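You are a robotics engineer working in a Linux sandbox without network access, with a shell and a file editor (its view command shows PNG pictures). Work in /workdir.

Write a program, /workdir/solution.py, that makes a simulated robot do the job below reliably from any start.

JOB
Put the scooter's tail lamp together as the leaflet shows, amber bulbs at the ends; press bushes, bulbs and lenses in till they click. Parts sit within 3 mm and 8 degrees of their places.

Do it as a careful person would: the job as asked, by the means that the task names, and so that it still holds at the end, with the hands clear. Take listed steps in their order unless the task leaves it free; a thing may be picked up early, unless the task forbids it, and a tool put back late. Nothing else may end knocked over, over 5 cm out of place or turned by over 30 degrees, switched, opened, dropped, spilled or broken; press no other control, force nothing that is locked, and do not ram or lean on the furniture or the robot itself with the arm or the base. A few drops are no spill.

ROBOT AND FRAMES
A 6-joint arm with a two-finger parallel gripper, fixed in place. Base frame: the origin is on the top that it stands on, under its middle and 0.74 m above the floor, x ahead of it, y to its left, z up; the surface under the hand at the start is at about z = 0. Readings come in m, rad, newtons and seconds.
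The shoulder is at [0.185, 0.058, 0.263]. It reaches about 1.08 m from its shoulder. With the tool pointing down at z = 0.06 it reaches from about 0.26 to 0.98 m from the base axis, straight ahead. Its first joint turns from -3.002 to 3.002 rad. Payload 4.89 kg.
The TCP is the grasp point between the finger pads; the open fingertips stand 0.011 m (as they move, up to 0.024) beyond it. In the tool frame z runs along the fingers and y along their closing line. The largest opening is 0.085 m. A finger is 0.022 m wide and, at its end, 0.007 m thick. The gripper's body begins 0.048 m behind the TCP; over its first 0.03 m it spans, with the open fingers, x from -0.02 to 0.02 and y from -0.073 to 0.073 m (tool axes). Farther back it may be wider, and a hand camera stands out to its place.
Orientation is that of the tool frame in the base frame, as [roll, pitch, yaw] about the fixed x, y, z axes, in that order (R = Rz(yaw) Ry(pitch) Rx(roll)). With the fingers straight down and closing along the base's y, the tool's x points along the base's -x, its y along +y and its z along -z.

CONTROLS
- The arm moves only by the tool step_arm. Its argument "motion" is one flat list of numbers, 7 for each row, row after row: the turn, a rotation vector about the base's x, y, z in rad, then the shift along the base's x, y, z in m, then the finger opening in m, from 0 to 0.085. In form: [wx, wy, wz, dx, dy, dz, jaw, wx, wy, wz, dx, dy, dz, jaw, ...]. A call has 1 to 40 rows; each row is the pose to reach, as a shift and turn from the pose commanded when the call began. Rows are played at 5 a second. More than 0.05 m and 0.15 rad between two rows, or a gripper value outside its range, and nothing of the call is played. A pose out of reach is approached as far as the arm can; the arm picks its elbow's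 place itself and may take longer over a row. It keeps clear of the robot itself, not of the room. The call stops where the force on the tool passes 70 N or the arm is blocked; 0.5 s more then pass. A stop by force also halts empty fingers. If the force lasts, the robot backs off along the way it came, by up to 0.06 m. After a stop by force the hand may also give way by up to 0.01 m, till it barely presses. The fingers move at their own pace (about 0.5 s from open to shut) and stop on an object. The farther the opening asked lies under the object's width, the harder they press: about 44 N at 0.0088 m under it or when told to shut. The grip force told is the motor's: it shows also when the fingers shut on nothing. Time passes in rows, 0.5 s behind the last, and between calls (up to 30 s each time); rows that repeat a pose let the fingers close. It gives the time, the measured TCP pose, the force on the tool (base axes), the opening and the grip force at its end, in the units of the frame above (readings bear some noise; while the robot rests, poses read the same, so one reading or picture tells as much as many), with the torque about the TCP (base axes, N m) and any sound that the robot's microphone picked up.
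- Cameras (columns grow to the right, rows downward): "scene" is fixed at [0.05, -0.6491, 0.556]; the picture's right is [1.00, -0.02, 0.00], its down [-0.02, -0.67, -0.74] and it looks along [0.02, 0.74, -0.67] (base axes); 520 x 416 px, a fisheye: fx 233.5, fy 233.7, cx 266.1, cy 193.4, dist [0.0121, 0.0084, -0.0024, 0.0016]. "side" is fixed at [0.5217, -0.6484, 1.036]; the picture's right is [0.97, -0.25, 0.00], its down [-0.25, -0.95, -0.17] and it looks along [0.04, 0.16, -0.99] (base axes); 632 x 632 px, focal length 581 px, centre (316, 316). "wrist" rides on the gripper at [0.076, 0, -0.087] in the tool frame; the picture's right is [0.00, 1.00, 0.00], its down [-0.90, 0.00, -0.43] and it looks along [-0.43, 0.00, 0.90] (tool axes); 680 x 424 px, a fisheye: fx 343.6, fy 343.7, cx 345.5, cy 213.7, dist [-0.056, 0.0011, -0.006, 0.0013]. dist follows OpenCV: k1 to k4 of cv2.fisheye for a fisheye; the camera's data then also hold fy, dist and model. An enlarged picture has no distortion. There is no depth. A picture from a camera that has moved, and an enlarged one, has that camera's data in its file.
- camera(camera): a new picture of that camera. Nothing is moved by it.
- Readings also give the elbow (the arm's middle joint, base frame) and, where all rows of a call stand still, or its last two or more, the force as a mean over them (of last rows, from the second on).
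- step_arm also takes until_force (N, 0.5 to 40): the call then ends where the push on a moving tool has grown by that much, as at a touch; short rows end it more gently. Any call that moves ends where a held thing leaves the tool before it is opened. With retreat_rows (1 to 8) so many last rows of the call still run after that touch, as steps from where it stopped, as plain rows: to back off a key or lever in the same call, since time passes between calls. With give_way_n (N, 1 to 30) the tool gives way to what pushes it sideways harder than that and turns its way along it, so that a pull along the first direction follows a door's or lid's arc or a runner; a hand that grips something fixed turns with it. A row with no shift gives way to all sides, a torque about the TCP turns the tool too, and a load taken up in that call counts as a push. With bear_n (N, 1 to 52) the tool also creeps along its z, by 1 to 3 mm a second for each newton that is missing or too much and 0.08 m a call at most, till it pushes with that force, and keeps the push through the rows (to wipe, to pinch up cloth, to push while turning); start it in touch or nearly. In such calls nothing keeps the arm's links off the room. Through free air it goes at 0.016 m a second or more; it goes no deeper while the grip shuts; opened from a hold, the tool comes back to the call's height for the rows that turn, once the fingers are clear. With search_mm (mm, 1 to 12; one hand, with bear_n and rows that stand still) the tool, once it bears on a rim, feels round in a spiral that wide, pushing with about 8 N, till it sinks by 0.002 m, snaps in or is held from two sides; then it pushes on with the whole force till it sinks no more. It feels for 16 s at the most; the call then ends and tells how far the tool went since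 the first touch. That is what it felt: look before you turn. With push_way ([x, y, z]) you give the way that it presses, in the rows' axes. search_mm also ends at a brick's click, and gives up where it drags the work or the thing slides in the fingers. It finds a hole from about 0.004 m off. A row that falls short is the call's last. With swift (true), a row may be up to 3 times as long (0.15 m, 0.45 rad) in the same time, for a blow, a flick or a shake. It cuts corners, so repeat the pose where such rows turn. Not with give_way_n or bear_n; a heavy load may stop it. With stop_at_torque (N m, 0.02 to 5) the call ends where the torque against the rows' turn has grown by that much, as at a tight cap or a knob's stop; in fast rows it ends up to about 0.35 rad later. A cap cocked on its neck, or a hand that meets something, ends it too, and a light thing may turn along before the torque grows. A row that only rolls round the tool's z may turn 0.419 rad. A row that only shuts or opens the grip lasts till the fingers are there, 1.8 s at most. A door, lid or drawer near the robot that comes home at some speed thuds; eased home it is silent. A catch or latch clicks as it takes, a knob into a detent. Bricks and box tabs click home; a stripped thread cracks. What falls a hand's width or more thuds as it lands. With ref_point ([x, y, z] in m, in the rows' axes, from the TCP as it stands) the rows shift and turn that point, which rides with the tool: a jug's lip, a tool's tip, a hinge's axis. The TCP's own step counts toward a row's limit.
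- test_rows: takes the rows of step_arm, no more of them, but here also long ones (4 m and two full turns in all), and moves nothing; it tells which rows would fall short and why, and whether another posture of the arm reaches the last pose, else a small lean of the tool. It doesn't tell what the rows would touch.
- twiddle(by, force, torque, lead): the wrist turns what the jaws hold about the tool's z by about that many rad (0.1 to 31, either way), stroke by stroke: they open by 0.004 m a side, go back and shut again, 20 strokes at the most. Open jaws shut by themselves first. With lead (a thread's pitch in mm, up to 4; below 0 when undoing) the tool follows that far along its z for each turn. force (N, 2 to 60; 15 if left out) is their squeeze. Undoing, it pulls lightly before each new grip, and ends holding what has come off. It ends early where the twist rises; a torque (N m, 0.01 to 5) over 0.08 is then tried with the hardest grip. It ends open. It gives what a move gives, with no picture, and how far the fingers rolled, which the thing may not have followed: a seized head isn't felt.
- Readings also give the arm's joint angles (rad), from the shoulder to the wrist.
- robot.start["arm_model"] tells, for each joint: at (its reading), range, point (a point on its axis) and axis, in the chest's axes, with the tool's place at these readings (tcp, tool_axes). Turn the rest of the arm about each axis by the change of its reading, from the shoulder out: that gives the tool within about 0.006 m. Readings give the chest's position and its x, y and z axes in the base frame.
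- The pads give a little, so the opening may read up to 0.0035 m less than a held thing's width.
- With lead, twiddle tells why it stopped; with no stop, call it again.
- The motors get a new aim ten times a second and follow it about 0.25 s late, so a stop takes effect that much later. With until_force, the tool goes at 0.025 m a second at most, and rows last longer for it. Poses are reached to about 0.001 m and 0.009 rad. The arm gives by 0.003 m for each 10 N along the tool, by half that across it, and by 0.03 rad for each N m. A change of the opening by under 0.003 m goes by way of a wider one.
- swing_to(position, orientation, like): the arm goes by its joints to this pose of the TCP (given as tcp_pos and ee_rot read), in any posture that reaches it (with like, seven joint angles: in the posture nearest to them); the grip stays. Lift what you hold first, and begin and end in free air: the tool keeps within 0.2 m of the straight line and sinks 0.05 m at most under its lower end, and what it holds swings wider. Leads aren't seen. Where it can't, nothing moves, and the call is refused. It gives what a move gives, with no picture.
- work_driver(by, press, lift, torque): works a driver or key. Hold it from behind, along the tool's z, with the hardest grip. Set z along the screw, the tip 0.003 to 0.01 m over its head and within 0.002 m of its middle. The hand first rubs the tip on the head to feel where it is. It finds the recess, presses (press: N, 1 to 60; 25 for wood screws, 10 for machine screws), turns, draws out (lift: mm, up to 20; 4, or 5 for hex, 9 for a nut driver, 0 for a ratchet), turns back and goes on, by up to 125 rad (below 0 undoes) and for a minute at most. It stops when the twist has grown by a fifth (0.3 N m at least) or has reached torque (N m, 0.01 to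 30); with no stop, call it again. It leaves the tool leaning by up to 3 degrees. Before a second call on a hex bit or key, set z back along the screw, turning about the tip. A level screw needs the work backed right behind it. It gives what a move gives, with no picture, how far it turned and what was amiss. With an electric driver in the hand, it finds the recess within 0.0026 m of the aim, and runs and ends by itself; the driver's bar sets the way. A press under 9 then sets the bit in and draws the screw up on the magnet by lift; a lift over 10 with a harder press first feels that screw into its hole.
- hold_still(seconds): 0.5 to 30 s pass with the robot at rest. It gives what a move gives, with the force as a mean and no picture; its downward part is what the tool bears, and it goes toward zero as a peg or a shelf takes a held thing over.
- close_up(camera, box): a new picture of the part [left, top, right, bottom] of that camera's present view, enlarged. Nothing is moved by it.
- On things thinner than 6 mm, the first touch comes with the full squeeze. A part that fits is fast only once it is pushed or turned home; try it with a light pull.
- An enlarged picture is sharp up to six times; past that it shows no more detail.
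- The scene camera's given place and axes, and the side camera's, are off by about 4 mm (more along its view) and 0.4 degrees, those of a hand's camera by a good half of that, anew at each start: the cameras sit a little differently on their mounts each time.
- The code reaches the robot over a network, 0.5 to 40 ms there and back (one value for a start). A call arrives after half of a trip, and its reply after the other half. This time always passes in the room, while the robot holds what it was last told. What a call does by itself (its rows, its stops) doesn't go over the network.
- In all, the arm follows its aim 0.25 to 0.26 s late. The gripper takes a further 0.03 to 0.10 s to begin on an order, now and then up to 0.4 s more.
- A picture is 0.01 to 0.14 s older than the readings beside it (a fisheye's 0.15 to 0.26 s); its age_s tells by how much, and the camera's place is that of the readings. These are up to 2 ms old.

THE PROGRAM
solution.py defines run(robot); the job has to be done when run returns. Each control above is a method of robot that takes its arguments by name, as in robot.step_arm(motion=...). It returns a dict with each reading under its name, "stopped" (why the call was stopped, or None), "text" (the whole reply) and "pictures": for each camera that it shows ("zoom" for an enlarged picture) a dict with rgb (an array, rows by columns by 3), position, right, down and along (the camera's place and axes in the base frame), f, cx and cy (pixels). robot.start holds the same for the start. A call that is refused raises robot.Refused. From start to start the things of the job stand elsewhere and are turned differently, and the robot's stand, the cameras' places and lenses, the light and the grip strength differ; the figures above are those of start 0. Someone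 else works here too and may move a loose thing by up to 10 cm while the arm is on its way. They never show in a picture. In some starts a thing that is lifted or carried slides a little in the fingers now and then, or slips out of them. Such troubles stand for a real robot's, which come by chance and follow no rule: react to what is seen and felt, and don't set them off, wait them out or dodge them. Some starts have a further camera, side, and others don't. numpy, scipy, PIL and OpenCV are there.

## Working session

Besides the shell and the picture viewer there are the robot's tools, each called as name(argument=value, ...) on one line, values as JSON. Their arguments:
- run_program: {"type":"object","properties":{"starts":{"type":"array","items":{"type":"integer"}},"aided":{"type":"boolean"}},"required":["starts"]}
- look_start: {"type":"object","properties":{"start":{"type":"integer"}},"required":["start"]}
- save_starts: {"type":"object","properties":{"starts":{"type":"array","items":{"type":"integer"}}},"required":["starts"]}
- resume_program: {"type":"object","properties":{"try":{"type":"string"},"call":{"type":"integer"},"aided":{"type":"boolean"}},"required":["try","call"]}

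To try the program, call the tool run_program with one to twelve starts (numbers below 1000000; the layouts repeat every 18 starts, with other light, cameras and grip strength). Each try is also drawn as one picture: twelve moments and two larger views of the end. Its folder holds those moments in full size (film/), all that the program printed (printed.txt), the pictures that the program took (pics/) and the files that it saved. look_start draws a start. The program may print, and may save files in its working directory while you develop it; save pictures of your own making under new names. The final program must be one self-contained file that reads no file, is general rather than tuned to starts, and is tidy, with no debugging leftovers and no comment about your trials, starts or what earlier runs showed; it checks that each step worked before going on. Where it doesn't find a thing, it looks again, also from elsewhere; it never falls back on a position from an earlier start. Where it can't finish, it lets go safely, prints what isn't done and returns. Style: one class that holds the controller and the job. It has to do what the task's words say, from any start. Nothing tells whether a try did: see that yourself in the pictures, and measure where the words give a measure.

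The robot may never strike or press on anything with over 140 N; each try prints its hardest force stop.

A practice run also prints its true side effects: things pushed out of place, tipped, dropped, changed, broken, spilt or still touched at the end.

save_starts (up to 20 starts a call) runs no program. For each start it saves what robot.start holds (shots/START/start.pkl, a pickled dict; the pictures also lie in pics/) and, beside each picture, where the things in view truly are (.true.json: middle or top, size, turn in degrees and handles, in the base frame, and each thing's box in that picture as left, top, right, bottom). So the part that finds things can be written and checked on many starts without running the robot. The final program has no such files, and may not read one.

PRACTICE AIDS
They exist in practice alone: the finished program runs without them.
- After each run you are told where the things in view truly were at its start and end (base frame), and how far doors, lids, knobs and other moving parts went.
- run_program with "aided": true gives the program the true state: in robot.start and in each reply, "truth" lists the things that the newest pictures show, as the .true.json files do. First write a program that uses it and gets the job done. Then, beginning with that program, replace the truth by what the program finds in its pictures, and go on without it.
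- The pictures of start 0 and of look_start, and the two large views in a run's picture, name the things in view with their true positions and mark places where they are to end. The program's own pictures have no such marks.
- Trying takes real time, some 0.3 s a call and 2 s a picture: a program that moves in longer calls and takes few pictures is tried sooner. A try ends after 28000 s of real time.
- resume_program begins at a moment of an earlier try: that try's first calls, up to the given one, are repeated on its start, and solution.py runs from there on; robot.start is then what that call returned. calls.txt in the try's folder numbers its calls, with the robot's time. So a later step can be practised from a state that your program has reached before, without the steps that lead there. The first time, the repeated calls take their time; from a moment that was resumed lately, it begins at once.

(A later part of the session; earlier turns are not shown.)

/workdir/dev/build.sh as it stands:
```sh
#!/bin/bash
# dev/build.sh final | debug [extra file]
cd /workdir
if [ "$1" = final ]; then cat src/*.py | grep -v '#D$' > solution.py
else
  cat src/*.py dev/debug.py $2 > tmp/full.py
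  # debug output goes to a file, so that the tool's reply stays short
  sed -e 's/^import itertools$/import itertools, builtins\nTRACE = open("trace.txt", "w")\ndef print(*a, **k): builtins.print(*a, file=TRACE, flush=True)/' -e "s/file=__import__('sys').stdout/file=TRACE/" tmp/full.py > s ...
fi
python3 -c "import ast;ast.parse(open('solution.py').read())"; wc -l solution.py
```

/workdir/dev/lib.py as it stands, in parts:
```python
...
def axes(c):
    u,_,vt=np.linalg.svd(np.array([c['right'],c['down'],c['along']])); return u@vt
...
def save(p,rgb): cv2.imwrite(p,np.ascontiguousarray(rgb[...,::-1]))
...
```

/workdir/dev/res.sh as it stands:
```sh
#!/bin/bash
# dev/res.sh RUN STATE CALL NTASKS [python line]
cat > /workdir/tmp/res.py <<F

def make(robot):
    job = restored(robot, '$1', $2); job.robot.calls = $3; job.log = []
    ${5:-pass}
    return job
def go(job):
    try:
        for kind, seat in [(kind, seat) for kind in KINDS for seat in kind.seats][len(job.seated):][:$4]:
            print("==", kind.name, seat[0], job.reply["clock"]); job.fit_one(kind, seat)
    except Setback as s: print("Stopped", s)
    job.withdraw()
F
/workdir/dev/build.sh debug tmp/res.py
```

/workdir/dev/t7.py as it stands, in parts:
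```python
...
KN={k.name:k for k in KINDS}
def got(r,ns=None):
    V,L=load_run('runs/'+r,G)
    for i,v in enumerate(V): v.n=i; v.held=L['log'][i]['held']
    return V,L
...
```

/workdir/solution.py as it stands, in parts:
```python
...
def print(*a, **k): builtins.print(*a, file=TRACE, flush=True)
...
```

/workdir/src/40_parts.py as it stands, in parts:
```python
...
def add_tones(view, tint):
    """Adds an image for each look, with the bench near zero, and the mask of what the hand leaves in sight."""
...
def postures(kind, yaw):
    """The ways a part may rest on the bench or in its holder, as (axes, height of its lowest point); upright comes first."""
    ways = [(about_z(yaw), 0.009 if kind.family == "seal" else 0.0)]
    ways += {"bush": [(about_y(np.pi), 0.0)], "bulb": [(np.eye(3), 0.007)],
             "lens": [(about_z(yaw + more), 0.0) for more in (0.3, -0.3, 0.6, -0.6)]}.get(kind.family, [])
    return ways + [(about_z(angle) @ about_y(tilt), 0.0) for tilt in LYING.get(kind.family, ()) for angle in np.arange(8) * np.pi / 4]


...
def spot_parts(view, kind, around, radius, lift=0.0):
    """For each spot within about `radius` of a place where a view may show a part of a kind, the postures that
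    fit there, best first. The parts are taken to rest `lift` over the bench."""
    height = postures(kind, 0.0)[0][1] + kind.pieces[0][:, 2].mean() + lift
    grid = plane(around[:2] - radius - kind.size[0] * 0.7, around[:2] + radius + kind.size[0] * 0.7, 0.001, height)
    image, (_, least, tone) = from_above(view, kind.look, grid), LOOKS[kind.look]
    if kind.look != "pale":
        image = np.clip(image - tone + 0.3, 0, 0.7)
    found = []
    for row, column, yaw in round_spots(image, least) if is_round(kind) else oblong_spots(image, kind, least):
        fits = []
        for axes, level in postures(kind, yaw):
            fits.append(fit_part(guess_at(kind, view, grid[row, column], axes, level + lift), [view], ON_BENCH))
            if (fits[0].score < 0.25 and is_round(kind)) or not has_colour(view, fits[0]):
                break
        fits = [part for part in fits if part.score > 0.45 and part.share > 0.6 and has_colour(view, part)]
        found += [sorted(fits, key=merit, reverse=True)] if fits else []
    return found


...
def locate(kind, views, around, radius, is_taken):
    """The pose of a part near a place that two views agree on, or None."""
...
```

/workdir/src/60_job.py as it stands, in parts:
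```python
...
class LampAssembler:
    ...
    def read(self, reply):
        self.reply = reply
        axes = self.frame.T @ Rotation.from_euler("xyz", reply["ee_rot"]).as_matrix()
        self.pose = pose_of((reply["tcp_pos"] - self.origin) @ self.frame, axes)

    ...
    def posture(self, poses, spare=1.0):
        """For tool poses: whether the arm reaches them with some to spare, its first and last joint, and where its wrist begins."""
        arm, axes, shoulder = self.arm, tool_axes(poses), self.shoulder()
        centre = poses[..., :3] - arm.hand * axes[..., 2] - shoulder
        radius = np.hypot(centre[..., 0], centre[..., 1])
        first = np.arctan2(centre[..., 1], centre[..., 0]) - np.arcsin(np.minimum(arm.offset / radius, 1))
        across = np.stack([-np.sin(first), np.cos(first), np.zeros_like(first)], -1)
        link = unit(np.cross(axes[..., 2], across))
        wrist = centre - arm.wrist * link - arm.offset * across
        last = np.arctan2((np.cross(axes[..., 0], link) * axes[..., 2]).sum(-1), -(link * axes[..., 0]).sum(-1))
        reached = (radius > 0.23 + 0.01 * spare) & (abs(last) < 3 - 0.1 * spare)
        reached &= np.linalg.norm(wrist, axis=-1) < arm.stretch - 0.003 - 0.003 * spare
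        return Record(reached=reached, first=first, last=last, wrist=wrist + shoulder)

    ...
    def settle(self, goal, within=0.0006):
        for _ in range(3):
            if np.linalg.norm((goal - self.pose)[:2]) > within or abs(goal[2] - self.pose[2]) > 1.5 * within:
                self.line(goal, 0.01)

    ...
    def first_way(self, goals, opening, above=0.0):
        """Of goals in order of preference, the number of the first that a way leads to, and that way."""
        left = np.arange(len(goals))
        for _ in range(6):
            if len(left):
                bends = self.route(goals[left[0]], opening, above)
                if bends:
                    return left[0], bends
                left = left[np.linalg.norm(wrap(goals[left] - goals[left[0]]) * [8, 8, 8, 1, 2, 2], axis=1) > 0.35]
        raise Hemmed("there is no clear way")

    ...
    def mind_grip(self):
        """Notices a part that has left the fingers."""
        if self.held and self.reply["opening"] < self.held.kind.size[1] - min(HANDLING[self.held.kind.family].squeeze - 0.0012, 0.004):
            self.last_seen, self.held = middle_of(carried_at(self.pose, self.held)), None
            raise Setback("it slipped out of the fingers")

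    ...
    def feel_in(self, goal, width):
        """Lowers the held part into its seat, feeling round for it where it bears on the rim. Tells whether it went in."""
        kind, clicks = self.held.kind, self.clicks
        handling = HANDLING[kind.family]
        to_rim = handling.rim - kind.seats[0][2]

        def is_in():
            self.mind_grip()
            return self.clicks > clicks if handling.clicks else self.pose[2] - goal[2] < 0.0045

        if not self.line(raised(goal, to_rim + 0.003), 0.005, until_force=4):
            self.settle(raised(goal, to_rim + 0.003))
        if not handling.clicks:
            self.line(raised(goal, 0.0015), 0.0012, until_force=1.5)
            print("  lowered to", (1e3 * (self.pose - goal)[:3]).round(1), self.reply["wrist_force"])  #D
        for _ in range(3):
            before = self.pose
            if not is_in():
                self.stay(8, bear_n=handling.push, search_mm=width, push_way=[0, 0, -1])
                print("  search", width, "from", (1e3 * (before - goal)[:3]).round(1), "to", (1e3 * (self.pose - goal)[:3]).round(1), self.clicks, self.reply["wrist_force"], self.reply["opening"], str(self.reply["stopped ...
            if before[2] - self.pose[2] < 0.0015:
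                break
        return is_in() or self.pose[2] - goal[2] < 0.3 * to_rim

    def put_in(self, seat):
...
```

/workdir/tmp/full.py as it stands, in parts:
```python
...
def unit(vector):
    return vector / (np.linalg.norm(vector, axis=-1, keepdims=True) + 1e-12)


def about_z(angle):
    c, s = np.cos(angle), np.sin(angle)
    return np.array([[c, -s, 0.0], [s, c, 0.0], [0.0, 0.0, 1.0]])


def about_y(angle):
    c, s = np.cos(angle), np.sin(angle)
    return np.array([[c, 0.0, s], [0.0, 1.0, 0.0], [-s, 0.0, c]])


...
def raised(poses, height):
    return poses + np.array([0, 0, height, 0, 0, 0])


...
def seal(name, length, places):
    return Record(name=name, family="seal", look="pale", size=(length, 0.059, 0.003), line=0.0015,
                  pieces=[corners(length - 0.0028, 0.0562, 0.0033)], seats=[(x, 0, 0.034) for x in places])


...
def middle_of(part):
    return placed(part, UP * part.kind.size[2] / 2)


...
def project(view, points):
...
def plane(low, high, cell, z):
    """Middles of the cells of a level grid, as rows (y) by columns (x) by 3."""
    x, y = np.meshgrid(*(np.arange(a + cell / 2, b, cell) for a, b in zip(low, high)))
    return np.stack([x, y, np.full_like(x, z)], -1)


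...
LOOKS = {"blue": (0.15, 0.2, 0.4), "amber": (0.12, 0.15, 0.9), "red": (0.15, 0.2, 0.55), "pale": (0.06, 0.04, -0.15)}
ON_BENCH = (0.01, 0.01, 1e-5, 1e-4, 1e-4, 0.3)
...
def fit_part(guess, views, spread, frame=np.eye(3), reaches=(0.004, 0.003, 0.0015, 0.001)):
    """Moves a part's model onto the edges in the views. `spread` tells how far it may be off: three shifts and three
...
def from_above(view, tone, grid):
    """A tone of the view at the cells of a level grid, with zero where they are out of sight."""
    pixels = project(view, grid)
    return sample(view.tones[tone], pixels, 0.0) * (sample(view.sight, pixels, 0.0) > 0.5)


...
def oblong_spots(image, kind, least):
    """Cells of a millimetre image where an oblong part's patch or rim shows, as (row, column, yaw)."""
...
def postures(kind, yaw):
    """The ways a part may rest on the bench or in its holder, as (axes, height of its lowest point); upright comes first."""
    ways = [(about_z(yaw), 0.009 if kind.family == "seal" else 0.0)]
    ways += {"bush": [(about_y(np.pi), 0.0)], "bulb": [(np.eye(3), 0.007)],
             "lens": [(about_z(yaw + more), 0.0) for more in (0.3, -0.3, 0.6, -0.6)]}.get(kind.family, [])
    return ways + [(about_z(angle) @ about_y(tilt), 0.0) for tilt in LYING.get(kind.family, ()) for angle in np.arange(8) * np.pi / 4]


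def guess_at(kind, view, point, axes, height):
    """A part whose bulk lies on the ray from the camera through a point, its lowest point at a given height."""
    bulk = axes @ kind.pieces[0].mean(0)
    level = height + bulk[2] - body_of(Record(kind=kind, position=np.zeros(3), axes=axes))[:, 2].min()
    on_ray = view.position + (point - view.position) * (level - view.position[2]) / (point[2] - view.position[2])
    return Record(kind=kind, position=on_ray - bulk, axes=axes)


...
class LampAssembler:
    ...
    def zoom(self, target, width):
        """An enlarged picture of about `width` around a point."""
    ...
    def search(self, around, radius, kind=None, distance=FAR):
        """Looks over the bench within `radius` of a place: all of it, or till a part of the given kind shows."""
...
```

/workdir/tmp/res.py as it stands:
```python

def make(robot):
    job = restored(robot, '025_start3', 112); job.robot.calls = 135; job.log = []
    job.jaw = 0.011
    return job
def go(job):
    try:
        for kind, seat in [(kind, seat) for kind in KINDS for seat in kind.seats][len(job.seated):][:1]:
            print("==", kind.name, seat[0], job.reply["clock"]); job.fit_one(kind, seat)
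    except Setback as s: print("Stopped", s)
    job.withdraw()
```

```bash
cd /workdir; grep -n "" runs/028_start28/trace.txt | sed -n '/square seal -0.081/,$p' | cut -c1-200 | head -70; cat dev/t10.py; cat dev/t7.py | head -60; python3 dev/t10.py 028_start28 88,89
```

```text
95:== square seal -0.081 474.7
96:   (call 419)
97:   examined [81, 82] [-152.   120.2   10.7] z [0.01 0.   1.  ] [1.   0.97]  
98:  grasp [-0.152  0.12   0.026  6.182  0.     0.   ] 0.072 0.0062 0.04
99:   pregrasp [83] [-151.7  120.4   10.7] z [-0.    0.01  1.  ] [0.95] moved [ 0.3  0.2 -0. ] 
100:  grip [ 0.5  0.2 -0.3] 0.0592 14.9 held [ 0.4 -0.2 14.5]
101:   inhand 84 | 0.69 [0.9 0.  0. ] [-0. -0.  0.] | 0.76 [ 0.9  0.1 -0.4] [ 0.  -0.8 -0. ] 
102:  lowered to [-0.2  0.   6. ] [-0.1, 0.2, 0.6]
103:  search 2 from [-0.2  0.   6. ] to [-0.3  0.6  5. ] 6 [-0.2, -0.7, 0.8] 0.0592 stopped in row 8: it sank and 
104:   inhand 85 | 0.67 [-0.3 -0.   0. ] [ 0.  0. -0.] | 0.74 [ 0.2 -0.1 -0.5] [ 0.1  1.2 -0.1] 
105:  lowered to [ 0.2 -0.6  6.6] [-1.0, -0.7, -0.3]
106:  search 4 from [ 0.2 -0.6  6.6] to [ 0.8 -0.6  4.8] 6 [-0.7, 0.6, 1.2] 0.0592 stopped in row 8: it sank and 
107:  search 4 from [ 0.8 -0.6  4.8] to [ 0.3 -0.1  4.8] 6 [1.0, 0.9, 0.7] 0.0592 stopped in row 8: it sank and 
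108:   inhand 86 | 0.68 [-0.4 -0.   0. ] [ 0.  0. -0.] | 0.76 [ 0.4 -0.1 -0.2] [ 0.1  2.8 -0. ] 
109:  lowered to [ 0.5 -0.1  4.8] [-1.1, 0.0, 0.8]
110:  search 6 from [ 0.5 -0.1  4.8] to [ 1.4 -0.4  4.7] 6 [1.0, 1.2, 0.6] 0.0592 stopped in row 8: it sank and 
111:square seal: it would not go in; trying again
112:   inhand 87 | 0.65 [ 0.1 -0.   0. ] [ 0.  0. -0.] | 0.74 [ 0.8 -0.1 -0.8] [ 0.1  1.6 -0.1] 
113:  set down at [-0.198  0.001  0.02  -0.    -0.005  0.   ]
114:  touched [-0.8  0.6  1. ] [-1.2, -0.3, 0.4]
115:   examined NONE [88, 89]
116:   examined [92, 93] [-320.6   47.6   10.7] z [0.01 0.   1.  ] [1.   0.99]  
117:  grasp [-0.321  0.048  0.026 -0.015  0.     0.   ] 0.072 0.0062 0.03
118:   pregrasp [94] [-320.4   47.8   10.7] z [0.01 0.   1.  ] [0.99] moved [ 0.2  0.2 -0. ] 
119:  grip [-0.7 -0.1  0.8] 0.0593 14.6 held [-0.7  0.1 15.7]
120:   inhand 95 | 0.68 [ 1.  -0.1  0. ] [ 0. -0. -0.] | 0.71 [1.5 0.  1.9] [ 0.1  5.1 -0.2] 
121:  lowered to [0.5 0.  6.1] [0.0, 0.8, 0.3]
122:  search 2 from [0.5 0.  6.1] to [ 0.3 -0.3  4.1] 6 [1.1, 0.1, -0.6] 0.0593 stopped in row 8: it sank and 
123:   seat [96, 97] [-80.3  -0.3  39.2] z [0.13 0.   0.99] [0.99 0.88] moved [ 0.7 -0.3  3.7] 
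124:  nudged [-2.2  0.2 -0. ] [ -2.   -0.5 -22.4] [-1.2, 0.0, 3.6]
125:   seat [98, 99] [-81.8  -0.3  36.5] z [-0.01  0.    1.  ] [0.99 0.99] moved [-0.8 -0.3  1. ] 
126:== square seal 0.081 623.2
127:   (call 543)
128:   falls short [ 0.26  0.14  0.2   3.67 -0.44  0.  ] 0.34 0.25 [-1.95 -1.95 -1.98  2.67  2.83  2.83] would fall short: row 15, 16, 17, 18, 19, 20, 21, 22, 23, 24 (row 15: joint 6 at its end (1 is 
129:   examined NONE [116, 117]
130:   examined NONE [118, 119]
131:   examined NONE [120, 121]
132:Stopped: no square seal was found. Not in place: square seal, long seal, amber lens, amber lens, red lens
133:CPU 99 s, 383 moves, 138 pictures
import sys; sys.path.insert(0,'dev')
from t7 import *
r=sys.argv[1]; V,L=got(r); I=[]
for n in map(int,sys.argv[2].split(',')):
    v=V[n]; im=cv2.resize(v.rgb.astype(np.uint8),(300,300),interpolation=cv2.INTER_AREA); cv2.putText(im,str(n),(3,14),0,.5,(0,255,0),1); I.append(im)
save('tmp/a.png',grid(I,4))
import sys; sys.path.insert(0,'dev')
from t3 import *
KN={k.name:k for k in KINDS}
def got(r,ns=None):
    V,L=load_run('runs/'+r,G)
    for i,v in enumerate(V): v.n=i; v.held=L['log'][i]['held']
    return V,L
def held_views(r,fam):
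    V,L=got(r)
    return [add_tones(v,L['tint']) for v in V if v.held and KN[v.held[0]].family in fam]
def expected(v):
    k=KN[v.held[0]]; return Record(kind=k,position=v.tcp+v.tool@v.held[1],axes=v.tool@v.held[2])
def true_of(v,part):
    ts=[t for t in v.truth if NAMES.get(t['name']) is part.kind]
    return min(ts,key=lambda t:np.linalg.norm(t['p']-middle_of(part)))
if __name__=='__main__':
  I=[]
  for r in ('016_start12','016_start10','015_start19','016_start6','015_start18','016_start5'):
    for v in held_views(r,('seal',)):
        e=expected(v); t=true_of(v,e); T=v.tool
        fits=[]
        for roll in (0,.08,-.08):
            g=moved(e,np.r_[T@[0,0,-abs(roll)*.03],T@[roll,0,0]])
            fits.append(fit_part(g,[v],(0.003,0.0005,0.003,0.08,0.1,0.01),T))
        f=max(fits,key=lambda f:f.score)
        print(r,v.n,'true',(t['p']-middle_of(e))@T*1e3,t['tilt'],t['foot_top_z'],'fit',(middle_of(f)-middle_of(e))@T*1e3,np.degrees(turn_between(e.axes,f.axes)@T),np.array([f.score for f in fits]))
        if t['tilt']>=4 or len(I)<1: I.append(draw(v,f,400))
  save('tmp/a.png',grid(I[:6],3))
```

View /workdir/tmp/a.png

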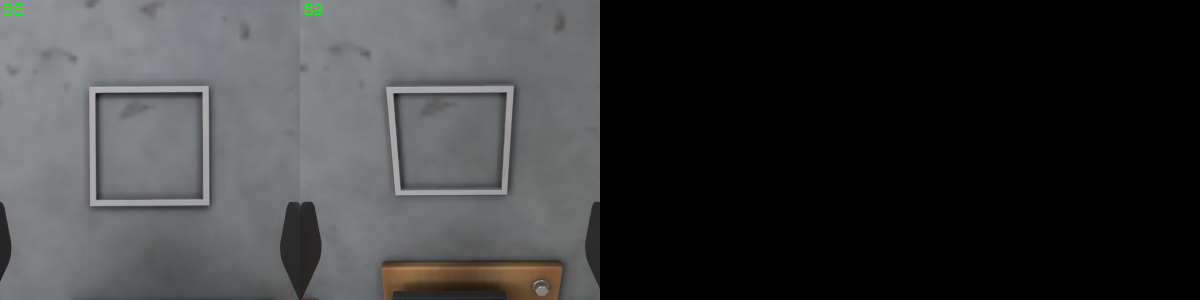

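```bash
cd /workdir; python3 - <<'E'
import re
p='src/40_parts.py'; s=open(p).read()
s=s.replace('''    ways += {"bush": [(about_y(np.pi), 0.0)], "bulb": [(np.eye(3), 0.007)],
''','''    ways += {"bush": [(about_y(np.pi), 0.0)], "bulb": [(np.eye(3), 0.007)], "seal": [(about_z(yaw), 0.0)],
''')
open(p,'w').write(s)
p='src/60_job.py'; s=open(p).read()
old='''        reached = (radius > 0.23 + 0.01 * spare) & (abs(last) < 3 - 0.1 * spare)
        reached &= np.linalg.norm(wrist, axis=-1) < arm.stretch - 0.003 - 0.003 * spare
'''
new='''        span = np.linalg.norm(wrist, axis=-1)
        reached = (radius > 0.24 + 0.01 * spare) & (abs(last) < 3 - 0.1 * spare)
        reached &= (span > 0.154 + 0.004 * spare) & (span < arm.stretch - 0.003 - 0.003 * spare)
'''
assert old in s
s=s.replace(old,new).replace('''        for _ in range(6):
            if len(left):''','''        for _ in range(10):
            if len(left):''')
open(p,'w').write(s)
E
dev/build.sh debug; head -30 dev/t3.py; cat > dev/t23.py <<'E'
import sys; sys.path.insert(0,'dev')
from t7 import *
V,L=got('028_start28'); k=KN['square seal']; P=np.array([-.198,.001,.002])
for v in V[88:]:
    add_tones(v,L['tint'])
    px=project(v,P[None])[0]
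    if (px>40).all() and (px<np.array(v.rgb.shape[1::-1])-40).all() and (P-v.position)@v.axes[2]>0:
        f=spot_parts(v,k,P,0.05)
        print(v.n,round(np.linalg.norm(v.position-P),3),round(np.degrees(np.arccos(abs(unit(v.position-P)[2])))),[[((middle_of(p)*1e3).round(1).tolist(),round(p.score,2)) for p in fits] for fits in f])
p=locate(k,[V[88],V[89]],P,0.025,lambda p:False); print(p and (middle_of(p),p.scores))
E
OMP_NUM_THREADS=1 python3 dev/t23.py
```

```text
1567 solution.py
import sys,time; sys.path.insert(0,'dev')
from data import *
G=source('00_head.py','10_geometry.py','15_kinds.py','20_camera.py','30_lamp.py','40_parts.py'); globals().update(G)
np.set_printoptions(precision=2,suppress=True,linewidth=200)
NAMES=dict(zip(["blue mounting bush","square reflector","long reflector","amber flasher bulb","clear stop bulb","square grey seal","long grey seal","amber lens","red lens"],KINDS))
def draw(v,part,size=320,span=None):
    c=project(v,middle_of(part)); m=match_edges(v,part,.001); half=span or max(part.kind.size)*m.scale*.8
    k=size/(2*half); M=np.array([[k,0,size/2-k*(c[0]-.5)],[0,k,size/2-k*(c[1]-.5)]])
    im=cv2.warpAffine(v.rgb*(.7+.3*v.sight[...,None]),M,(size,size),flags=cv2.INTER_CUBIC).clip(0,255).astype(np.uint8)
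    for u,w in zip(project(v,placed(part,m.points)),m.weights):
        p=(u-c)*k+size/2; cv2.circle(im,(int(p[0]*8),int(p[1]*8)),8,(0,255,0) if w>.5 else (255,0,255),-1,cv2.LINE_AA,3)
    cv2.putText(im,'%.2f'%getattr(part,'score',0),(3,14),0,.5,(255,255,0),1)
    return im
def prepared(r):
    V,L=load_run(r,G); tint=bench_tint([v for v in V if v.tag=='scan'][-1],np.zeros(3))
    for v in V: add_tones(v,tint)
    return V,L
if __name__=='__main__':
  E={}; I={}
  for r in sorted(glob.glob('runs/01[3-5]_*')):
    V,L=prepared(r); ee=[]
    for v in V:
        if not v.tag.startswith('near'): continue
        k=NAMES[v.tag[5:]]; ts=[t for t in v.truth if t['name']==v.tag[5:] and t['tilt']<5]
        if not ts: continue
        t=min(ts,key=lambda t:np.linalg.norm(project(v,t['p'])-340))
        if np.linalg.norm(project(v,t['p'])-340)>150: continue
        z={'seal':.009}.get(k.family,0.007 if t['p'][2]>.02 else 0)-L['middle'][2]
        g=Record(kind=k,position=np.r_[t['p'][:2]+np.random.randn(2)*.0015,z],axes=about_z(t['a']+np.random.randn()*.04))
        p=fit_part(g,[v],[.01,.01,1e-5,1e-4,1e-4,.2 if not is_round(k) else 1e-4])
88 0.195 1 [[([-200.2, 1.4, 1.5], np.float64(1.0)), ([-201.4, 0.0, 10.5], np.float64(0.5))]]
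89 0.191 25 []
90 0.305 1 [[([-200.3, 1.2, 1.5], np.float64(1.0)), ([-201.3, 0.3, 10.5], np.float64(0.5))]]
91 0.322 17 [[([-200.2, 1.2, 1.5], np.float64(1.0)), ([-196.5, 2.2, 10.5], np.float64(0.5))]]
100 0.325 20 [[([-200.6, 1.2, 1.5], np.float64(0.99)), ([-196.4, 2.0, 10.5], np.float64(0.5))]]
103 0.41 42 [[([-199.8, 1.2, 1.5], np.float64(1.0)), ([-197.2, -5.9, 10.5], np.float64(0.64))]]
104 0.34 26 []
105 0.359 31 [[([-200.0, 1.1, 1.5], np.float64(1.0)), ([-202.3, 4.8, 10.5], np.float64(0.5))]]
110 0.362 33 []
111 0.355 30 [[([-200.3, 1.0, 1.5], np.float64(1.0)), ([-197.8, 6.7, 10.5], np.float64(0.5))]]
113 0.317 13 [[([-199.9, 1.6, 1.5], np.float64(1.0)), ([-202.4, -0.4, 10.5], np.float64(0.5))]]
115 0.36 32 [[([-200.0, 1.9, 1.5], np.float64(1.0)), ([-195.1, -1.2, 10.5], np.float64(0.5))]]
116 0.252 29 [[([-199.7, 1.7, 1.5], np.float64(0.99)), ([-193.6, 2.6, 10.5], np.float64(0.5))]]
117 0.216 21 []
128 0.344 42 [[([-199.3, 2.0, 1.5], np.float64(1.0)), ([-204.8, -3.6, 10.5], np.float64(0.5))]]
130 0.269 19 [[([-199.7, 1.5, 1.5], np.float64(1.0))]]
133 0.269 20 [[([-199.1, 1.6, 1.5], np.float64(0.99)), ([-197.1, 1.2, 10.5], np.float64(0.5))]]
137 0.281 22 []
(array([-0.2,  0. ,  0. ]), [np.float64(0.9965711567421055), np.float64(0.9676754228372699)])
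```

```bash
cd /workdir; cat > dev/t24.py <<'E'
import sys; sys.path.insert(0,'dev')
from t7 import *
import re
def spots(view,kind,around,radius,height):
    grid = plane(around[:2] - radius - kind.size[0] * 0.7, around[:2] + radius + kind.size[0] * 0.7, 0.001, height)
    image, (_, least, tone) = from_above(view, kind.look, grid), LOOKS[kind.look]
    out=[]
    for row, column, yaw in oblong_spots(image, kind, least):
        fits=[fit_part(guess_at(kind, view, grid[row, column], axes, level), [view], ON_BENCH) for axes, level in postures(kind, yaw)]
        fits=[p for p in fits if p.score>.78 and p.share>.6]
        if fits: out.append(max(fits,key=merit))
    return out
T=np.zeros((3,2),int); N=0; wrong=0
for r in ('027_start41','027_start39','027_start42','028_start36','028_start37','028_start30'):
    V,L=got(r); txt=open(f'runs/{r}/trace.txt').read()
    for name in ('square seal','long seal'):
        for m in re.finditer(r'== %s.*\n.*\n(?:.*falls.*\n)*   examined \[(\d+), (\d+)\] \[(.*?)\]'%name,txt):
            P=np.array(m.group(3).split(),float)/1e3; k=KN[name]
            for v in V[12:int(m.group(2))+1]:
                px=project(v,P[None])[0]
                if (px>70).all() and (px<np.array(v.rgb.shape[1::-1])-70).all() and (P-v.position)@v.axes[2]>0 and v.dist is None:
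                    if not hasattr(v,'tones'): add_tones(v,L['tint'])
                    N+=1
                    for i,h in enumerate((.0123,.0095,.0078)):
                        f=[p for p in spots(v,k,P,.03,h) if np.linalg.norm((middle_of(p)-P)[:2])<.012]
                        T[i,0]+=bool(f); T[i,1]+=bool(f) and middle_of(f[0])[2]<.005
    print(r,N,T.tolist(),flush=True)
V,L=got('028_start28'); k=KN['square seal']; P=np.array([-.198,.001,.002]); T=[0,0,0]; N=0
for v in V[88:]:
    px=project(v,P[None])[0]
    if (px>40).all() and (px<np.array(v.rgb.shape[1::-1])-40).all() and (P-v.position)@v.axes[2]>0:
        add_tones(v,L['tint']); N+=1
        for i,h in enumerate((.0123,.0095,.0078)): T[i]+=bool(spots(v,k,P,.03,h))
print(N,T)
E
time OMP_NUM_THREADS=1 python3 dev/t24.py
```

```text
027_start41 23 [[16, 0], [16, 0], [14, 0]]
027_start39 40 [[30, 0], [30, 0], [27, 0]]
027_start42 58 [[43, 0], [43, 0], [39, 0]]
028_start36 74 [[58, 0], [58, 0], [53, 0]]
028_start37 98 [[79, 0], [79, 0], [74, 0]]
028_start30 119 [[99, 0], [99, 0], [94, 0]]
18 [13, 14, 14]
real	0m27.832s
user	0m24.666s
sys	0m2.237s
```

```bash
cd /workdir; cat > dev/t25.py <<'E'
import sys; sys.path.insert(0,'dev')
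from t7 import *
V,L=got('028_start28'); k=KN['square seal']; P=np.array([-.198,.001,.002]); I=[]
for n in (89,104,110,117,137):
    v=add_tones(V[n],L['tint'])
    for h in (.0123,.0095,.0033):
        grid_ = plane(P[:2] - .07, P[:2] + .07, 0.001, h); image=from_above(v,k.look,grid_)
        sp=oblong_spots(image,k,0.0)
        res=[]
        for row,col,yaw in sp[:1]:
            fits=[fit_part(guess_at(k, v, grid_[row, col], axes, level), [v], ON_BENCH) for axes, level in postures(k, yaw)]
            res.append((row,col,round(float(yaw),2),[(round(f.score,2),round(f.share,2)) for f in fits]))
        print(n,h,len(oblong_spots(image,k,.04)),res)
    I.append(cv2.resize(np.dstack([(image*300+128).clip(0,255).astype(np.uint8)]*3),(280,280)))
save('tmp/a.png',grid(I,5))
E
OMP_NUM_THREADS=1 python3 dev/t25.py
```

```text
89 0.0123 1 [(np.int64(70), np.int64(63), 1.48, [(np.float64(0.22), np.float64(1.0)), (np.float64(0.98), np.float64(1.0))])]
89 0.0095 1 [(np.int64(70), np.int64(65), 0.09, [(np.float64(0.52), np.float64(1.0)), (np.float64(0.98), np.float64(1.0))])]
89 0.0033 1 [(np.int64(70), np.int64(68), 0.0, [(np.float64(0.52), np.float64(1.0)), (np.float64(0.98), np.float64(1.0))])]
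104 0.0123 0 [(np.int64(96), np.int64(28), 0.17, [(np.float64(0.03), np.float64(0.8)), (np.float64(0.02), np.float64(0.78))])]
104 0.0095 0 [(np.int64(96), np.int64(29), 0.17, [(np.float64(0.03), np.float64(0.8)), (np.float64(0.02), np.float64(0.78))])]
104 0.0033 0 [(np.int64(82), np.int64(29), 1.4, [(np.float64(0.04), np.float64(0.92)), (np.float64(0.03), np.float64(0.91))])]
110 0.0123 0 [(np.int64(92), np.int64(25), 0.44, [(np.float64(0.02), np.float64(0.69)), (np.float64(0.04), np.float64(0.72))])]
110 0.0095 0 [(np.int64(103), np.int64(23), 1.48, [(np.float64(0.02), np.float64(0.89)), (np.float64(0.02), np.float64(0.89))])]
110 0.0033 0 [(np.int64(88), np.int64(28), 0.79, [(np.float64(0.04), np.float64(0.61)), (np.float64(0.03), np.float64(0.64))])]
117 0.0123 0 [(np.int64(71), np.int64(79), 0.17, [(np.float64(0.41), np.float64(0.61)), (np.float64(0.76), np.float64(0.66))])]
117 0.0095 1 [(np.int64(71), np.int64(78), 0.09, [(np.float64(0.59), np.float64(0.59)), (np.float64(0.75), np.float64(0.66))])]
117 0.0033 1 [(np.int64(69), np.int64(68), 0.09, [(np.float64(0.81), np.float64(0.5)), (np.float64(0.99), np.float64(0.56))])]
137 0.0123 0 [(np.int64(70), np.int64(72), 1.31, [(np.float64(0.27), np.float64(0.62)), (np.float64(1.0), np.float64(0.62))])]
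137 0.0095 0 [(np.int64(67), np.int64(76), 0.0, [(np.float64(0.55), np.float64(0.61)), (np.float64(0.63), np.float64(0.62))])]
137 0.0033 0 [(np.int64(70), np.int64(76), 0.0, [(np.float64(0.54), np.float64(0.61)), (np.float64(0.63), np.float64(0.62))])]
```

View /workdir/tmp/a.png

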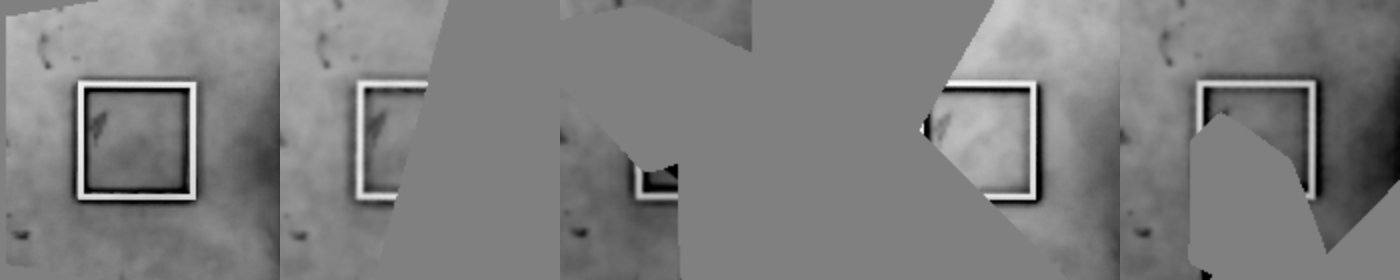

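```bash
cd /workdir; python3 - <<'E'
import re,glob,collections
rows=[]
for f in sorted(glob.glob('runs/02[0-8]_*/trace.txt')):
    txt=open(f).read()
    for blk in re.findall(r'== \w+ seal.*?(?===|\Z)',txt,re.S):
        zs=[]; out=[]
        for l in blk.split('\n'):
            m=re.search(r'lowered to \[(.*?)\]',l)
            if m: out.append('L%.1f'%float(m.group(1).split()[2]))
            m=re.search(r'search \d from .* to \[(.*?)\]',l)
            if m: out.append('S%.1f'%float(m.group(1).split()[2]))
            m=re.search(r'seat .* moved \[(.*?)\]',l)
            if m: out.append('seat%.1f'%float(m.group(1).split()[2]))
            if 'nudged' in l: out.append('N')
            if 'again' in l: out.append('AGAIN')
        rows.append((f.split('/')[1],' '.join(out)))
for r in sorted(rows,key=lambda r:r[1]): print(r[1],end=' | ')
E
```

```text
 | L1.6 seat-0.1 | L2.0 seat0.5 | L2.1 seat1.0 | L2.2 seat0.6 | L2.2 seat0.6 | L2.4 seat0.1 | L2.5 seat0.6 | L2.5 seat0.8 | L2.7 seat0.6 | L2.7 seat0.7 | L2.8 seat0.3 | L2.8 seat0.5 | L2.8 seat0.9 | L2.9 seat0.1 | L2.9 seat1.1 | L3.0 seat0.6 | L3.1 seat0.3 | L3.1 seat0.3 | L3.2 seat0.7 | L3.3 seat0.4 | L3.3 seat0.5 | L3.3 seat0.6 | L3.4 seat0.8 | L3.6 seat0.6 | L3.7 seat0.6 | L3.8 seat0.6 | L3.9 seat0.4 | L3.9 seat1.0 | L4.1 seat0.5 | L4.1 seat1.0 | L4.3 seat0.5 | L4.3 seat0.6 | L4.4 seat0.5 | L4.5 seat0.6 | L4.5 seat0.8 | L4.8 S3.0 seat0.6 | L4.8 S3.2 seat0.2 | L5.0 S1.8 seat0.6 | L5.0 S3.6 seat0.5 N seat0.5 | L5.1 S3.1 seat0.2 | L5.2 S1.8 seat0.8 | L5.3 S2.9 seat0.3 | L5.3 S3.2 seat4.1 N seat0.6 | L5.3 S3.3 seat0.7 | L5.4 S3.0 seat1.8 | L5.4 S3.8 seat0.6 | L5.5 S2.4 seat0.5 | L5.5 S2.5 seat0.1 | L5.5 S3.6 seat0.5 | L5.6 S2.2 seat1.3 | L5.6 S3.2 seat0.4 | L5.7 S1.0 seat-0.3 | L5.7 S1.3 seat0.6 | L5.7 S2.3 seat0.4 | L5.7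 S2.3 seat0.8 | L5.8 S1.7 seat0.8 | L5.8 S1.9 seat0.5 | L5.8 S2.1 seat0.8 | L5.8 S2.8 seat0.7 | L5.8 S3.1 seat0.7 | L5.8 S3.5 seat1.4 N seat1.1 | L5.9 S1.9 seat0.4 | L5.9 S2.7 seat0.5 | L5.9 S4.0 seat0.7 | L6.0 S1.8 seat2.4 N seat0.0 | L6.0 S3.0 seat1.4 | L6.0 S3.1 seat3.2 N seat0.3 | L6.0 S3.3 seat0.5 | L6.0 S5.0 L6.6 S4.8 S4.8 L4.8 S4.7 AGAIN L6.1 S4.1 seat3.7 N seat1.0 | L6.1 S3.2 seat0.3 | L6.1 S4.1 seat0.7 | L6.2 S2.8 seat0.4 | L6.2 S2.9 seat3.3 N seat1.0 | L6.2 S3.0 seat3.5 N seat0.6 | L6.2 S3.3 seat0.6 | L6.3 S3.4 seat0.8 | L6.3 S3.8 seat0.7 | L6.4 S2.6 seat0.3 | L6.4 S2.6 seat0.5 | L6.4 S3.0 seat0.4 | L6.4 S3.0 seat3.6 N seat0.5 | L6.4 S3.2 seat0.2 | L6.4 S3.6 seat0.8 | L6.4 S3.8 seat5.3 N seat0.7 | L6.4 S3.9 seat0.8 | L6.4 S3.9 seat3.7 N seat0.8 | L6.4 S3.9 seat3.8 N seat0.5 | L6.5 S2.6 seat0.5 | L6.5 S3.7 seat0.2 | L6.5 S3.7 seat4.1 N seat0.3 | L6.6 S2.8 seat0.2 | L6.6 S3.7 seat0.7 | L6.7 S2.0 seat3.1 N seat0.5 | L6.7 S3.3 seat0.5 | L6.7 S3.7 seat0.7 | L6.8 S3.9 seat0.4 | L7.2 S3.3 seat3.7 N seat0.1 | L7.5 S3.4 seat3.5 N seat0.6 | L7.9 S3.3 seat0.5 | L9.2 S3.7 seat3.6 N seat0.7 | 
```

```bash
cd /workdir; python3 - <<'E'
p='src/40_parts.py'; s=open(p).read()
old='''    height = postures(kind, 0.0)[0][1] + kind.pieces[0][:, 2].mean() + lift
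'''
new='''    height = kind.pieces[0][:, 2].mean() + lift + (0.006 if kind.family == "seal" else 0)
'''
assert old in s
open(p,'w').write(s.replace(old,new))
p='src/60_job.py'; s=open(p).read()
old='''        return is_in() or self.pose[2] - goal[2] < 0.3 * to_rim
'''
new='''        return is_in() or self.pose[2] - goal[2] < (0.3 * to_rim if handling.clicks else 0.0055)
'''
assert old in s
s=s.replace(old,new)
old='''            self.settle(raised(goal, to_rim + 0.003))
        if not handling.clicks:
'''
new='''            self.settle(raised(goal, to_rim + 0.003))
        self.mind_grip()
        if not handling.clicks:
'''
assert old in s
s=s.replace(old,new)
open(p,'w').write(s)
E
dev/res.sh 028_start28 543 543 2
```

```text
1579 solution.py
```

resume_program(try="028_start28", call=543)

```text
start 28: the program ran to its end; ended at 707 s after 82 calls; force stops 0; side effects: none; picture: runs/030_start28/film.png
truly, at the start (base frame, m): square reflector middle [0.495, -0.263, 0.012], turned -64.0 degrees; square grey seal middle [0.491, -0.073, 0.011], turned -46.0 degrees; long reflector middle [0.554, -0.172, 0.012], turned 4.0 degrees; long grey seal middle [0.74, -0.206, 0.011], turned -42.0 degrees; square reflector middle [0.564, 0.034, 0.012], turned 13.0 degrees; square grey seal middle [0.662, -0.141, 0.011], turned -51.0 degrees; amber lens middle [0.836, -0.323, 0.014], turned -56.0 degrees; amber flasher bulb middle [0.471, -0.354, 0.017], turned -170.0 degrees; red lens middle [0.842, -0.514, 0.014], turned -8.0 degrees; clear stop bulb middle [0.596, -0.537, 0.017], turned -45.0 degrees; clear stop bulb middle [0.473, -0.472, 0.017], turned -156.0 degrees; amber lens middle [0.75, -0.645, 0.014], turned 120.0 degrees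; amber flasher bulb middle [0.55, -0.405, 0.017], turned 157.0 degrees; blue mounting bush middle [0.874, -0.608, 0.009], turned -136.0 degrees; blue mounting bush middle [0.594, -0.476, 0.009], turned -117.0 degrees; yellow locking pin middle [0.419, -0.047, 0.017], turned -45.0 degrees
truly, at the end (base frame, m): square reflector middle [0.627, -0.276, 0.032], turned -135.0 degrees; square grey seal middle [0.627, -0.276, 0.036], turned -45.0 degrees; long reflector middle [0.684, -0.333, 0.032], turned -45.0 degrees; long grey seal middle [0.685, -0.333, 0.036], turned -45.0 degrees; square reflector middle [0.742, -0.391, 0.032], turned -45.0 degrees; square grey seal middle [0.741, -0.391, 0.036], turned -45.0 degrees; amber lens middle [0.836, -0.323, 0.014], turned -56.0 degrees; amber flasher bulb middle [0.742, -0.391, 0.04], turned -156.0 degrees; red lens middle [0.842, -0.514, 0.014], turned -8.0 degrees; clear stop bulb middle [0.67, -0.319, 0.04], turned 30.0 degrees; clear stop bulb middle [0.699, -0.348, 0.04], turned -126.0 degrees; amber lens middle [0.75, -0.645, 0.014], turned 120.0 degrees; amber flasher bulb middle [0.627, -0.276, 0.04], turned 171.0 degrees; blue mounting bush middle [0.762, -0.344, 0.024], turned -91.0 degrees; blue mounting bush middle [0.674, -0.256, 0.024], turned -177.0 degrees; bulb holder block middle [0.614, -0.404, 0.009], turned -45.0 degrees
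```

```bash
cd /workdir; cut -c1-200 runs/030_start28/trace.txt; dev/res.sh 028_start31 193 193 2
```

```text
== square seal 0.081 623.2
   (call 543)
   examined [1, 2] [-199.8    1.4    1.7] z [0.01 0.   1.  ] [1.   0.98]  
  grasp [-0.2    0.001  0.02   6.287  0.     0.   ] 0.072 0.0008 2.53
   pregrasp [3] [-199.2    1.6    1.7] z [0.01 0.   1.  ] [0.99] moved [0.6 0.1 0. ] 
  grip [-0.8 -1.7  0.9] 0.0594 15.1 held [-0.9  1.7 19.3]
   inhand 4 | 0.72 [ 0.2 -0.   0. ] [ 0.  0. -0.] | 0.73 [ 0.5 -0.2  0.9] [ 0.  -2.8 -0.1] 
  lowered to [ 0.1 -0.5  1.8] [0.5, 0.2, 0.5]
   seat [5, 6] [80.3 -0.4 36.1] z [0.02 0.   1.  ] [0.99 0.93] moved [-0.7 -0.4  0.6] 
== long seal 0 663.3
   (call 584)
   examined [7, 8] [-50.7 129.2  10.7] z [0.01 0.   1.  ] [0.99 0.97]  
  grasp [-0.051  0.129  0.025  0.06   0.     0.   ] 0.072 0.0062 0.01
   pregrasp [9] [-50.  129.1  10.7] z [0.01 0.   1.  ] [0.97] moved [ 0.7 -0.   0. ] 
  grip [-0.6  0.1 -0.6] 0.0594 15.1 held [-0.6 -0.2 14.2]
   inhand 10 | 0.88 [ 0.6 -0.  -0. ] [-0.  0.  0.] | 0.95 [ 0.8 -0.  -0.3] [-0.   0.3  0.3] 
  lowered to [-0.6 -0.3  5.6] [0.1, -0.4, 0.5]
  search 2 from [-0.6 -0.3  5.6] to [-1.4 -1.4  5.4] 6 [0.6, -0.3, 1.3] 0.0594 stopped in row 8: it sank and 
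   seat [11, 12] [-0.5  0.2 36. ] z [0.01 0.   1.  ] [0.97 0.98] moved [-0.5  0.2  0.5] 
CPU 5 s, 54 moves, 13 pictures
1579 solution.py
```

resume_program(try="028_start31", call=193)

```text
start 31: the program ran to its end; ended at 328 s after 95 calls; force stops 0; side effects: none; picture: runs/031_start31/film.png
truly, at the start (base frame, m): square reflector middle [0.377, -0.076, 0.012], turned -150.0 degrees; square grey seal middle [0.53, 0.002, 0.011], turned -46.0 degrees; long reflector middle [0.427, -0.181, 0.012], turned 8.0 degrees; long grey seal middle [0.681, -0.156, 0.011], turned -43.0 degrees; square reflector middle [0.288, -0.121, 0.012], turned -148.0 degrees; square grey seal middle [0.58, -0.074, 0.011], turned -57.0 degrees; amber lens middle [0.604, -0.49, 0.014], turned 101.0 degrees; amber flasher bulb middle [0.526, -0.316, 0.023], turned -45.0 degrees; red lens middle [0.779, -0.451, 0.014], turned -31.0 degrees; clear stop bulb middle [0.612, -0.331, 0.017], turned -150.0 degrees; clear stop bulb middle [0.434, -0.303, 0.017], turned -99.0 degrees; amber lens middle [0.516, -0.428, 0.014], turned 74.0 degrees; amber flasher bulb middle [0.541, -0.267, 0.017], turned -36.0 degrees; blue mounting bush middle [0.631, -0.641, 0.009], turned -98.0 degrees; blue mounting bush middle [0.717, -0.5, 0.009], turned 26.0 degrees; bulb holder block middle [0.543, -0.334, 0.009], turned -45.0 degrees
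truly, at the end (base frame, m): square reflector middle [0.557, -0.205, 0.032], turned -134.0 degrees; square grey seal middle [0.53, 0.002, 0.011], turned -46.0 degrees; long reflector middle [0.613, -0.263, 0.032], turned -45.0 degrees; long grey seal middle [0.681, -0.156, 0.011], turned -43.0 degrees; square reflector middle [0.671, -0.32, 0.032], turned -135.0 degrees; square grey seal middle [0.58, -0.074, 0.011], turned -57.0 degrees; amber lens middle [0.604, -0.49, 0.014], turned 101.0 degrees; amber flasher bulb middle [0.526, -0.316, 0.023], turned -45.0 degrees; red lens middle [0.779, -0.451, 0.014], turned -31.0 degrees; clear stop bulb middle [0.612, -0.331, 0.017], turned -150.0 degrees; clear stop bulb middle [0.434, -0.303, 0.017], turned -99.0 degrees; amber lens middle [0.516, -0.428, 0.014], turned 74.0 degrees; amber flasher bulb middle [0.541, -0.267, 0.017], turned -36.0 degrees; blue mounting bush middle [0.603, -0.186, 0.024], turned -160.0 degrees; blue mounting bush middle [0.691, -0.273, 0.024], turned 72.0 degrees; bulb holder block middle [0.543, -0.334, 0.009], turned -45.0 degrees
```

```bash
cd /workdir; cut -c1-260 runs/031_start31/trace.txt | head -50
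```

```text
== square reflector 0.081 226.2
   (call 193)
   examined [0, 1] [-331.  -128.8   12.1] z [ 0. -0.  1.] [0.99 0.99]  
  grasp [-0.327 -0.13   0.04   6.052 -0.2    0.   ] 0.06 0.0152 0.58
   pregrasp [2] [-331.  -128.7   12.1] z [ 0. -0.  1.] [0.99] moved [-0.   0.1  0. ] 
  grip [-0.5 -0.3  1. ] 0.0468 18.7 held [-2.7  0.5 29.4]
   inhand 3 | 0.90 [ 0.6 -0.1  0. ] [ 0. -0. -0.] | 0.94 [ 0.7 -0.2 -0.1] [ 0.   0.1 -0.2] 
  set down at [-0.235  0.021  0.041 -0.    -0.203  0.   ]
  touched [-0.7  0.6  0.1] [0.2, 0.1, 0.7]
   examined [4, 5] [-239.8   21.4   12.1] z [0. 0. 1.] [1. 1.]  
  grasp [-0.24   0.021  0.041  0.003  0.     0.   ] 0.06 0.0191 0.0
   pregrasp [6] [-239.6   21.4   12.1] z [0. 0. 1.] [0.96] moved [0.2 0.  0. ] 
  grip [0.  0.3 0.6] 0.0467 19.0 held [ 0.1 -0.2 29.3]
   inhand 7 | 0.94 [-0.4  0.  -0. ] [ 0. -0. -0.] | 0.96 [-0.4  0.  -0.1] [ 0.  -0.3 -0.1] 
  lowered to [ 0.4 -0.2  1.1] [-0.6, 0.3, 0.2]
   seat [8, 9] [81.3 -0.5 32.1] z [0.01 0.   1.  ] [1. 1.] moved [ 0.3 -0.5  0.1] 
== long reflector 0 290.2
   (call 253)
   examined [10, 11] [-190.3  -73.5   12.2] z [ 0. -0.  1.] [0.99 0.99]  
  grasp [-0.19  -0.073  0.041  0.933  0.     0.   ] 0.06 0.0192 0.12
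   pregrasp [12] [-189.8  -73.4   12.2] z [ 0. -0.  1.] [0.95] moved [ 0.5  0.  -0. ] 
  grip [ 0.6 -0.5  0.1] 0.0467 19.2 held [ 0.   0.8 28.7]
   inhand 13 | 0.89 [-0.7 -0.1 -0. ] [-0. -0. -0.] | 0.94 [-0.4 -0.2 -0.4] [-0.   0.1 -0.2] 
  lowered to [ 0.3 -0.2 14.3] [-0.3, -0.9, -0.3]
  search 2 from [ 0.3 -0.2 14.3] to [0.1 0.1 1.5] 2 [-0.6, 0.8, 1.8] 0.0467 stopped in row 8: it sank and 
   seat [14, 15] [-0.3 -0.4 32.3] z [0.01 0.   1.  ] [0.99 0.99] moved [-0.3 -0.4  0.3] 
CPU 4 s, 60 moves, 16 pictures
```

```bash
cd /workdir; ls runs | head -12; ls runs/001*/pics runs/002*/pics 2>/dev/null | head -60; ls tmp | head -60
```

```text
002_start1
003_start0
004_start3
005_start3
006_start3
007_start3
008_start3
009_start3
010_start3
011_start3
012_start3
013_start23
runs/002_start1/pics:
000_scene.json
000_scene.png
000_side.json
000_side.png
000_wrist.json
000_wrist.png
15_new.py
15_old.py
a.png
b.png
full.py
m0.png
m1.png
m2.png
mont.py
probe.py
res.py
tr.py
trace.txt
```

```bash
cd /workdir; for r in runs/00[2-6]_*; do echo $r $(ls $r | tr '\n' ' ') $(ls $r/pics | grep png | tr '\n' ' '); done | cut -c1-700
```

```text
runs/002_start1 pics 000_scene.png 000_side.png 000_wrist.png
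runs/003_start0 calls.txt film film.png pics printed.txt solution.py 000_scene.png 000_side.png 000_wrist.png 001_zoom.png 002_zoom.png 003_zoom.png 004_zoom.png 005_zoom.png 006_zoom.png 007_zoom.png 008_zoom.png 009_zoom.png 010_zoom.png 011_zoom.png 012_zoom.png
runs/004_start3 calls.txt film film.png pics printed.txt solution.py 000_scene.png 000_side.png 000_wrist.png 001_zoom.png 002_zoom.png 003_zoom.png 004_zoom.png 005_zoom.png 006_zoom.png 007_zoom.png 008_zoom.png 009_zoom.png 010_zoom.png 011_zoom.png 012_zoom.png
runs/005_start3 calls.txt film film.png pics printed.txt solution.py 000_scene.png 000_side.png 000_wrist.png 002_zoom.png 004_zoom.png 007_zoom.png 010_zoom.png 014_zoom.png 016_zoom.png 020_zoom.png 022_zoom.png 026_zoom.png 028_zoom.png 032_zoom.png 035_zoom.png 038_zoom.png 041_zoom.png 044_zoom.png 047_zoom.png
runs/006_start3 calls.txt film film.png pics printed.txt solution.py 000_scene.png 000_side.png 000_wrist.png 023_zoom.png 027_zoom.png 030_zoom.png 034_zoom.png 038_zoom.png 041_zoom.png 045_zoom.png
```

```bash
cd /workdir; python3 - <<'E'
import cv2,glob,numpy as np
fs=sorted(glob.glob('runs/003_start0/pics/*zoom.png'))
ims=[cv2.resize(cv2.imread(f),(260,200)) for f in fs]
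cv2.imwrite('tmp/a.png',np.vstack([np.hstack(ims[i:i+4]) for i in (0,4,8)]))
E
```

```text
(no output)
```

View /workdir/tmp/a.png

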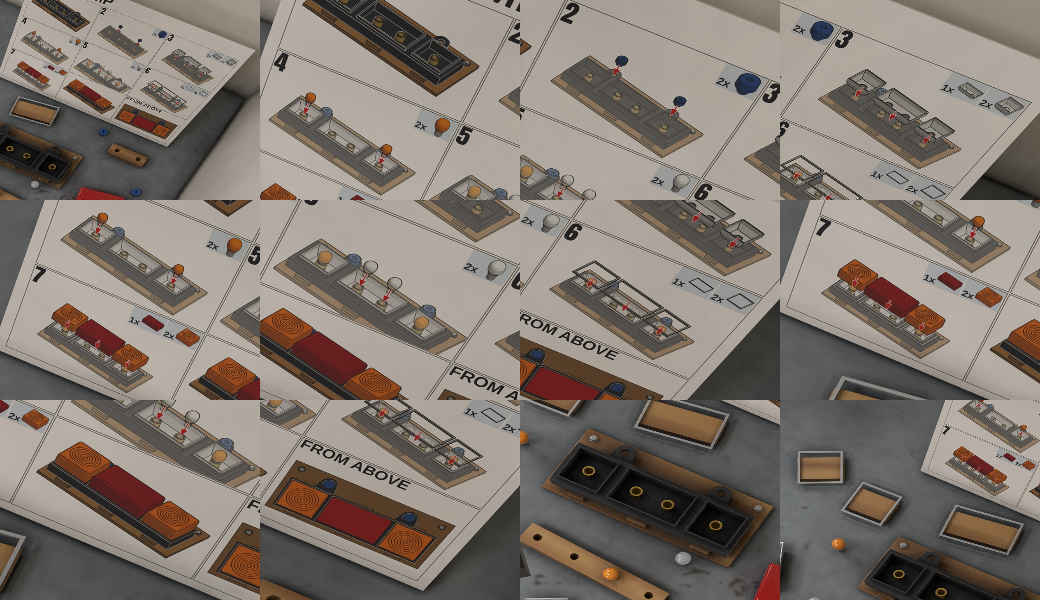

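```bash
cd /workdir; dev/build.sh debug
```

```text
1568 solution.py
```

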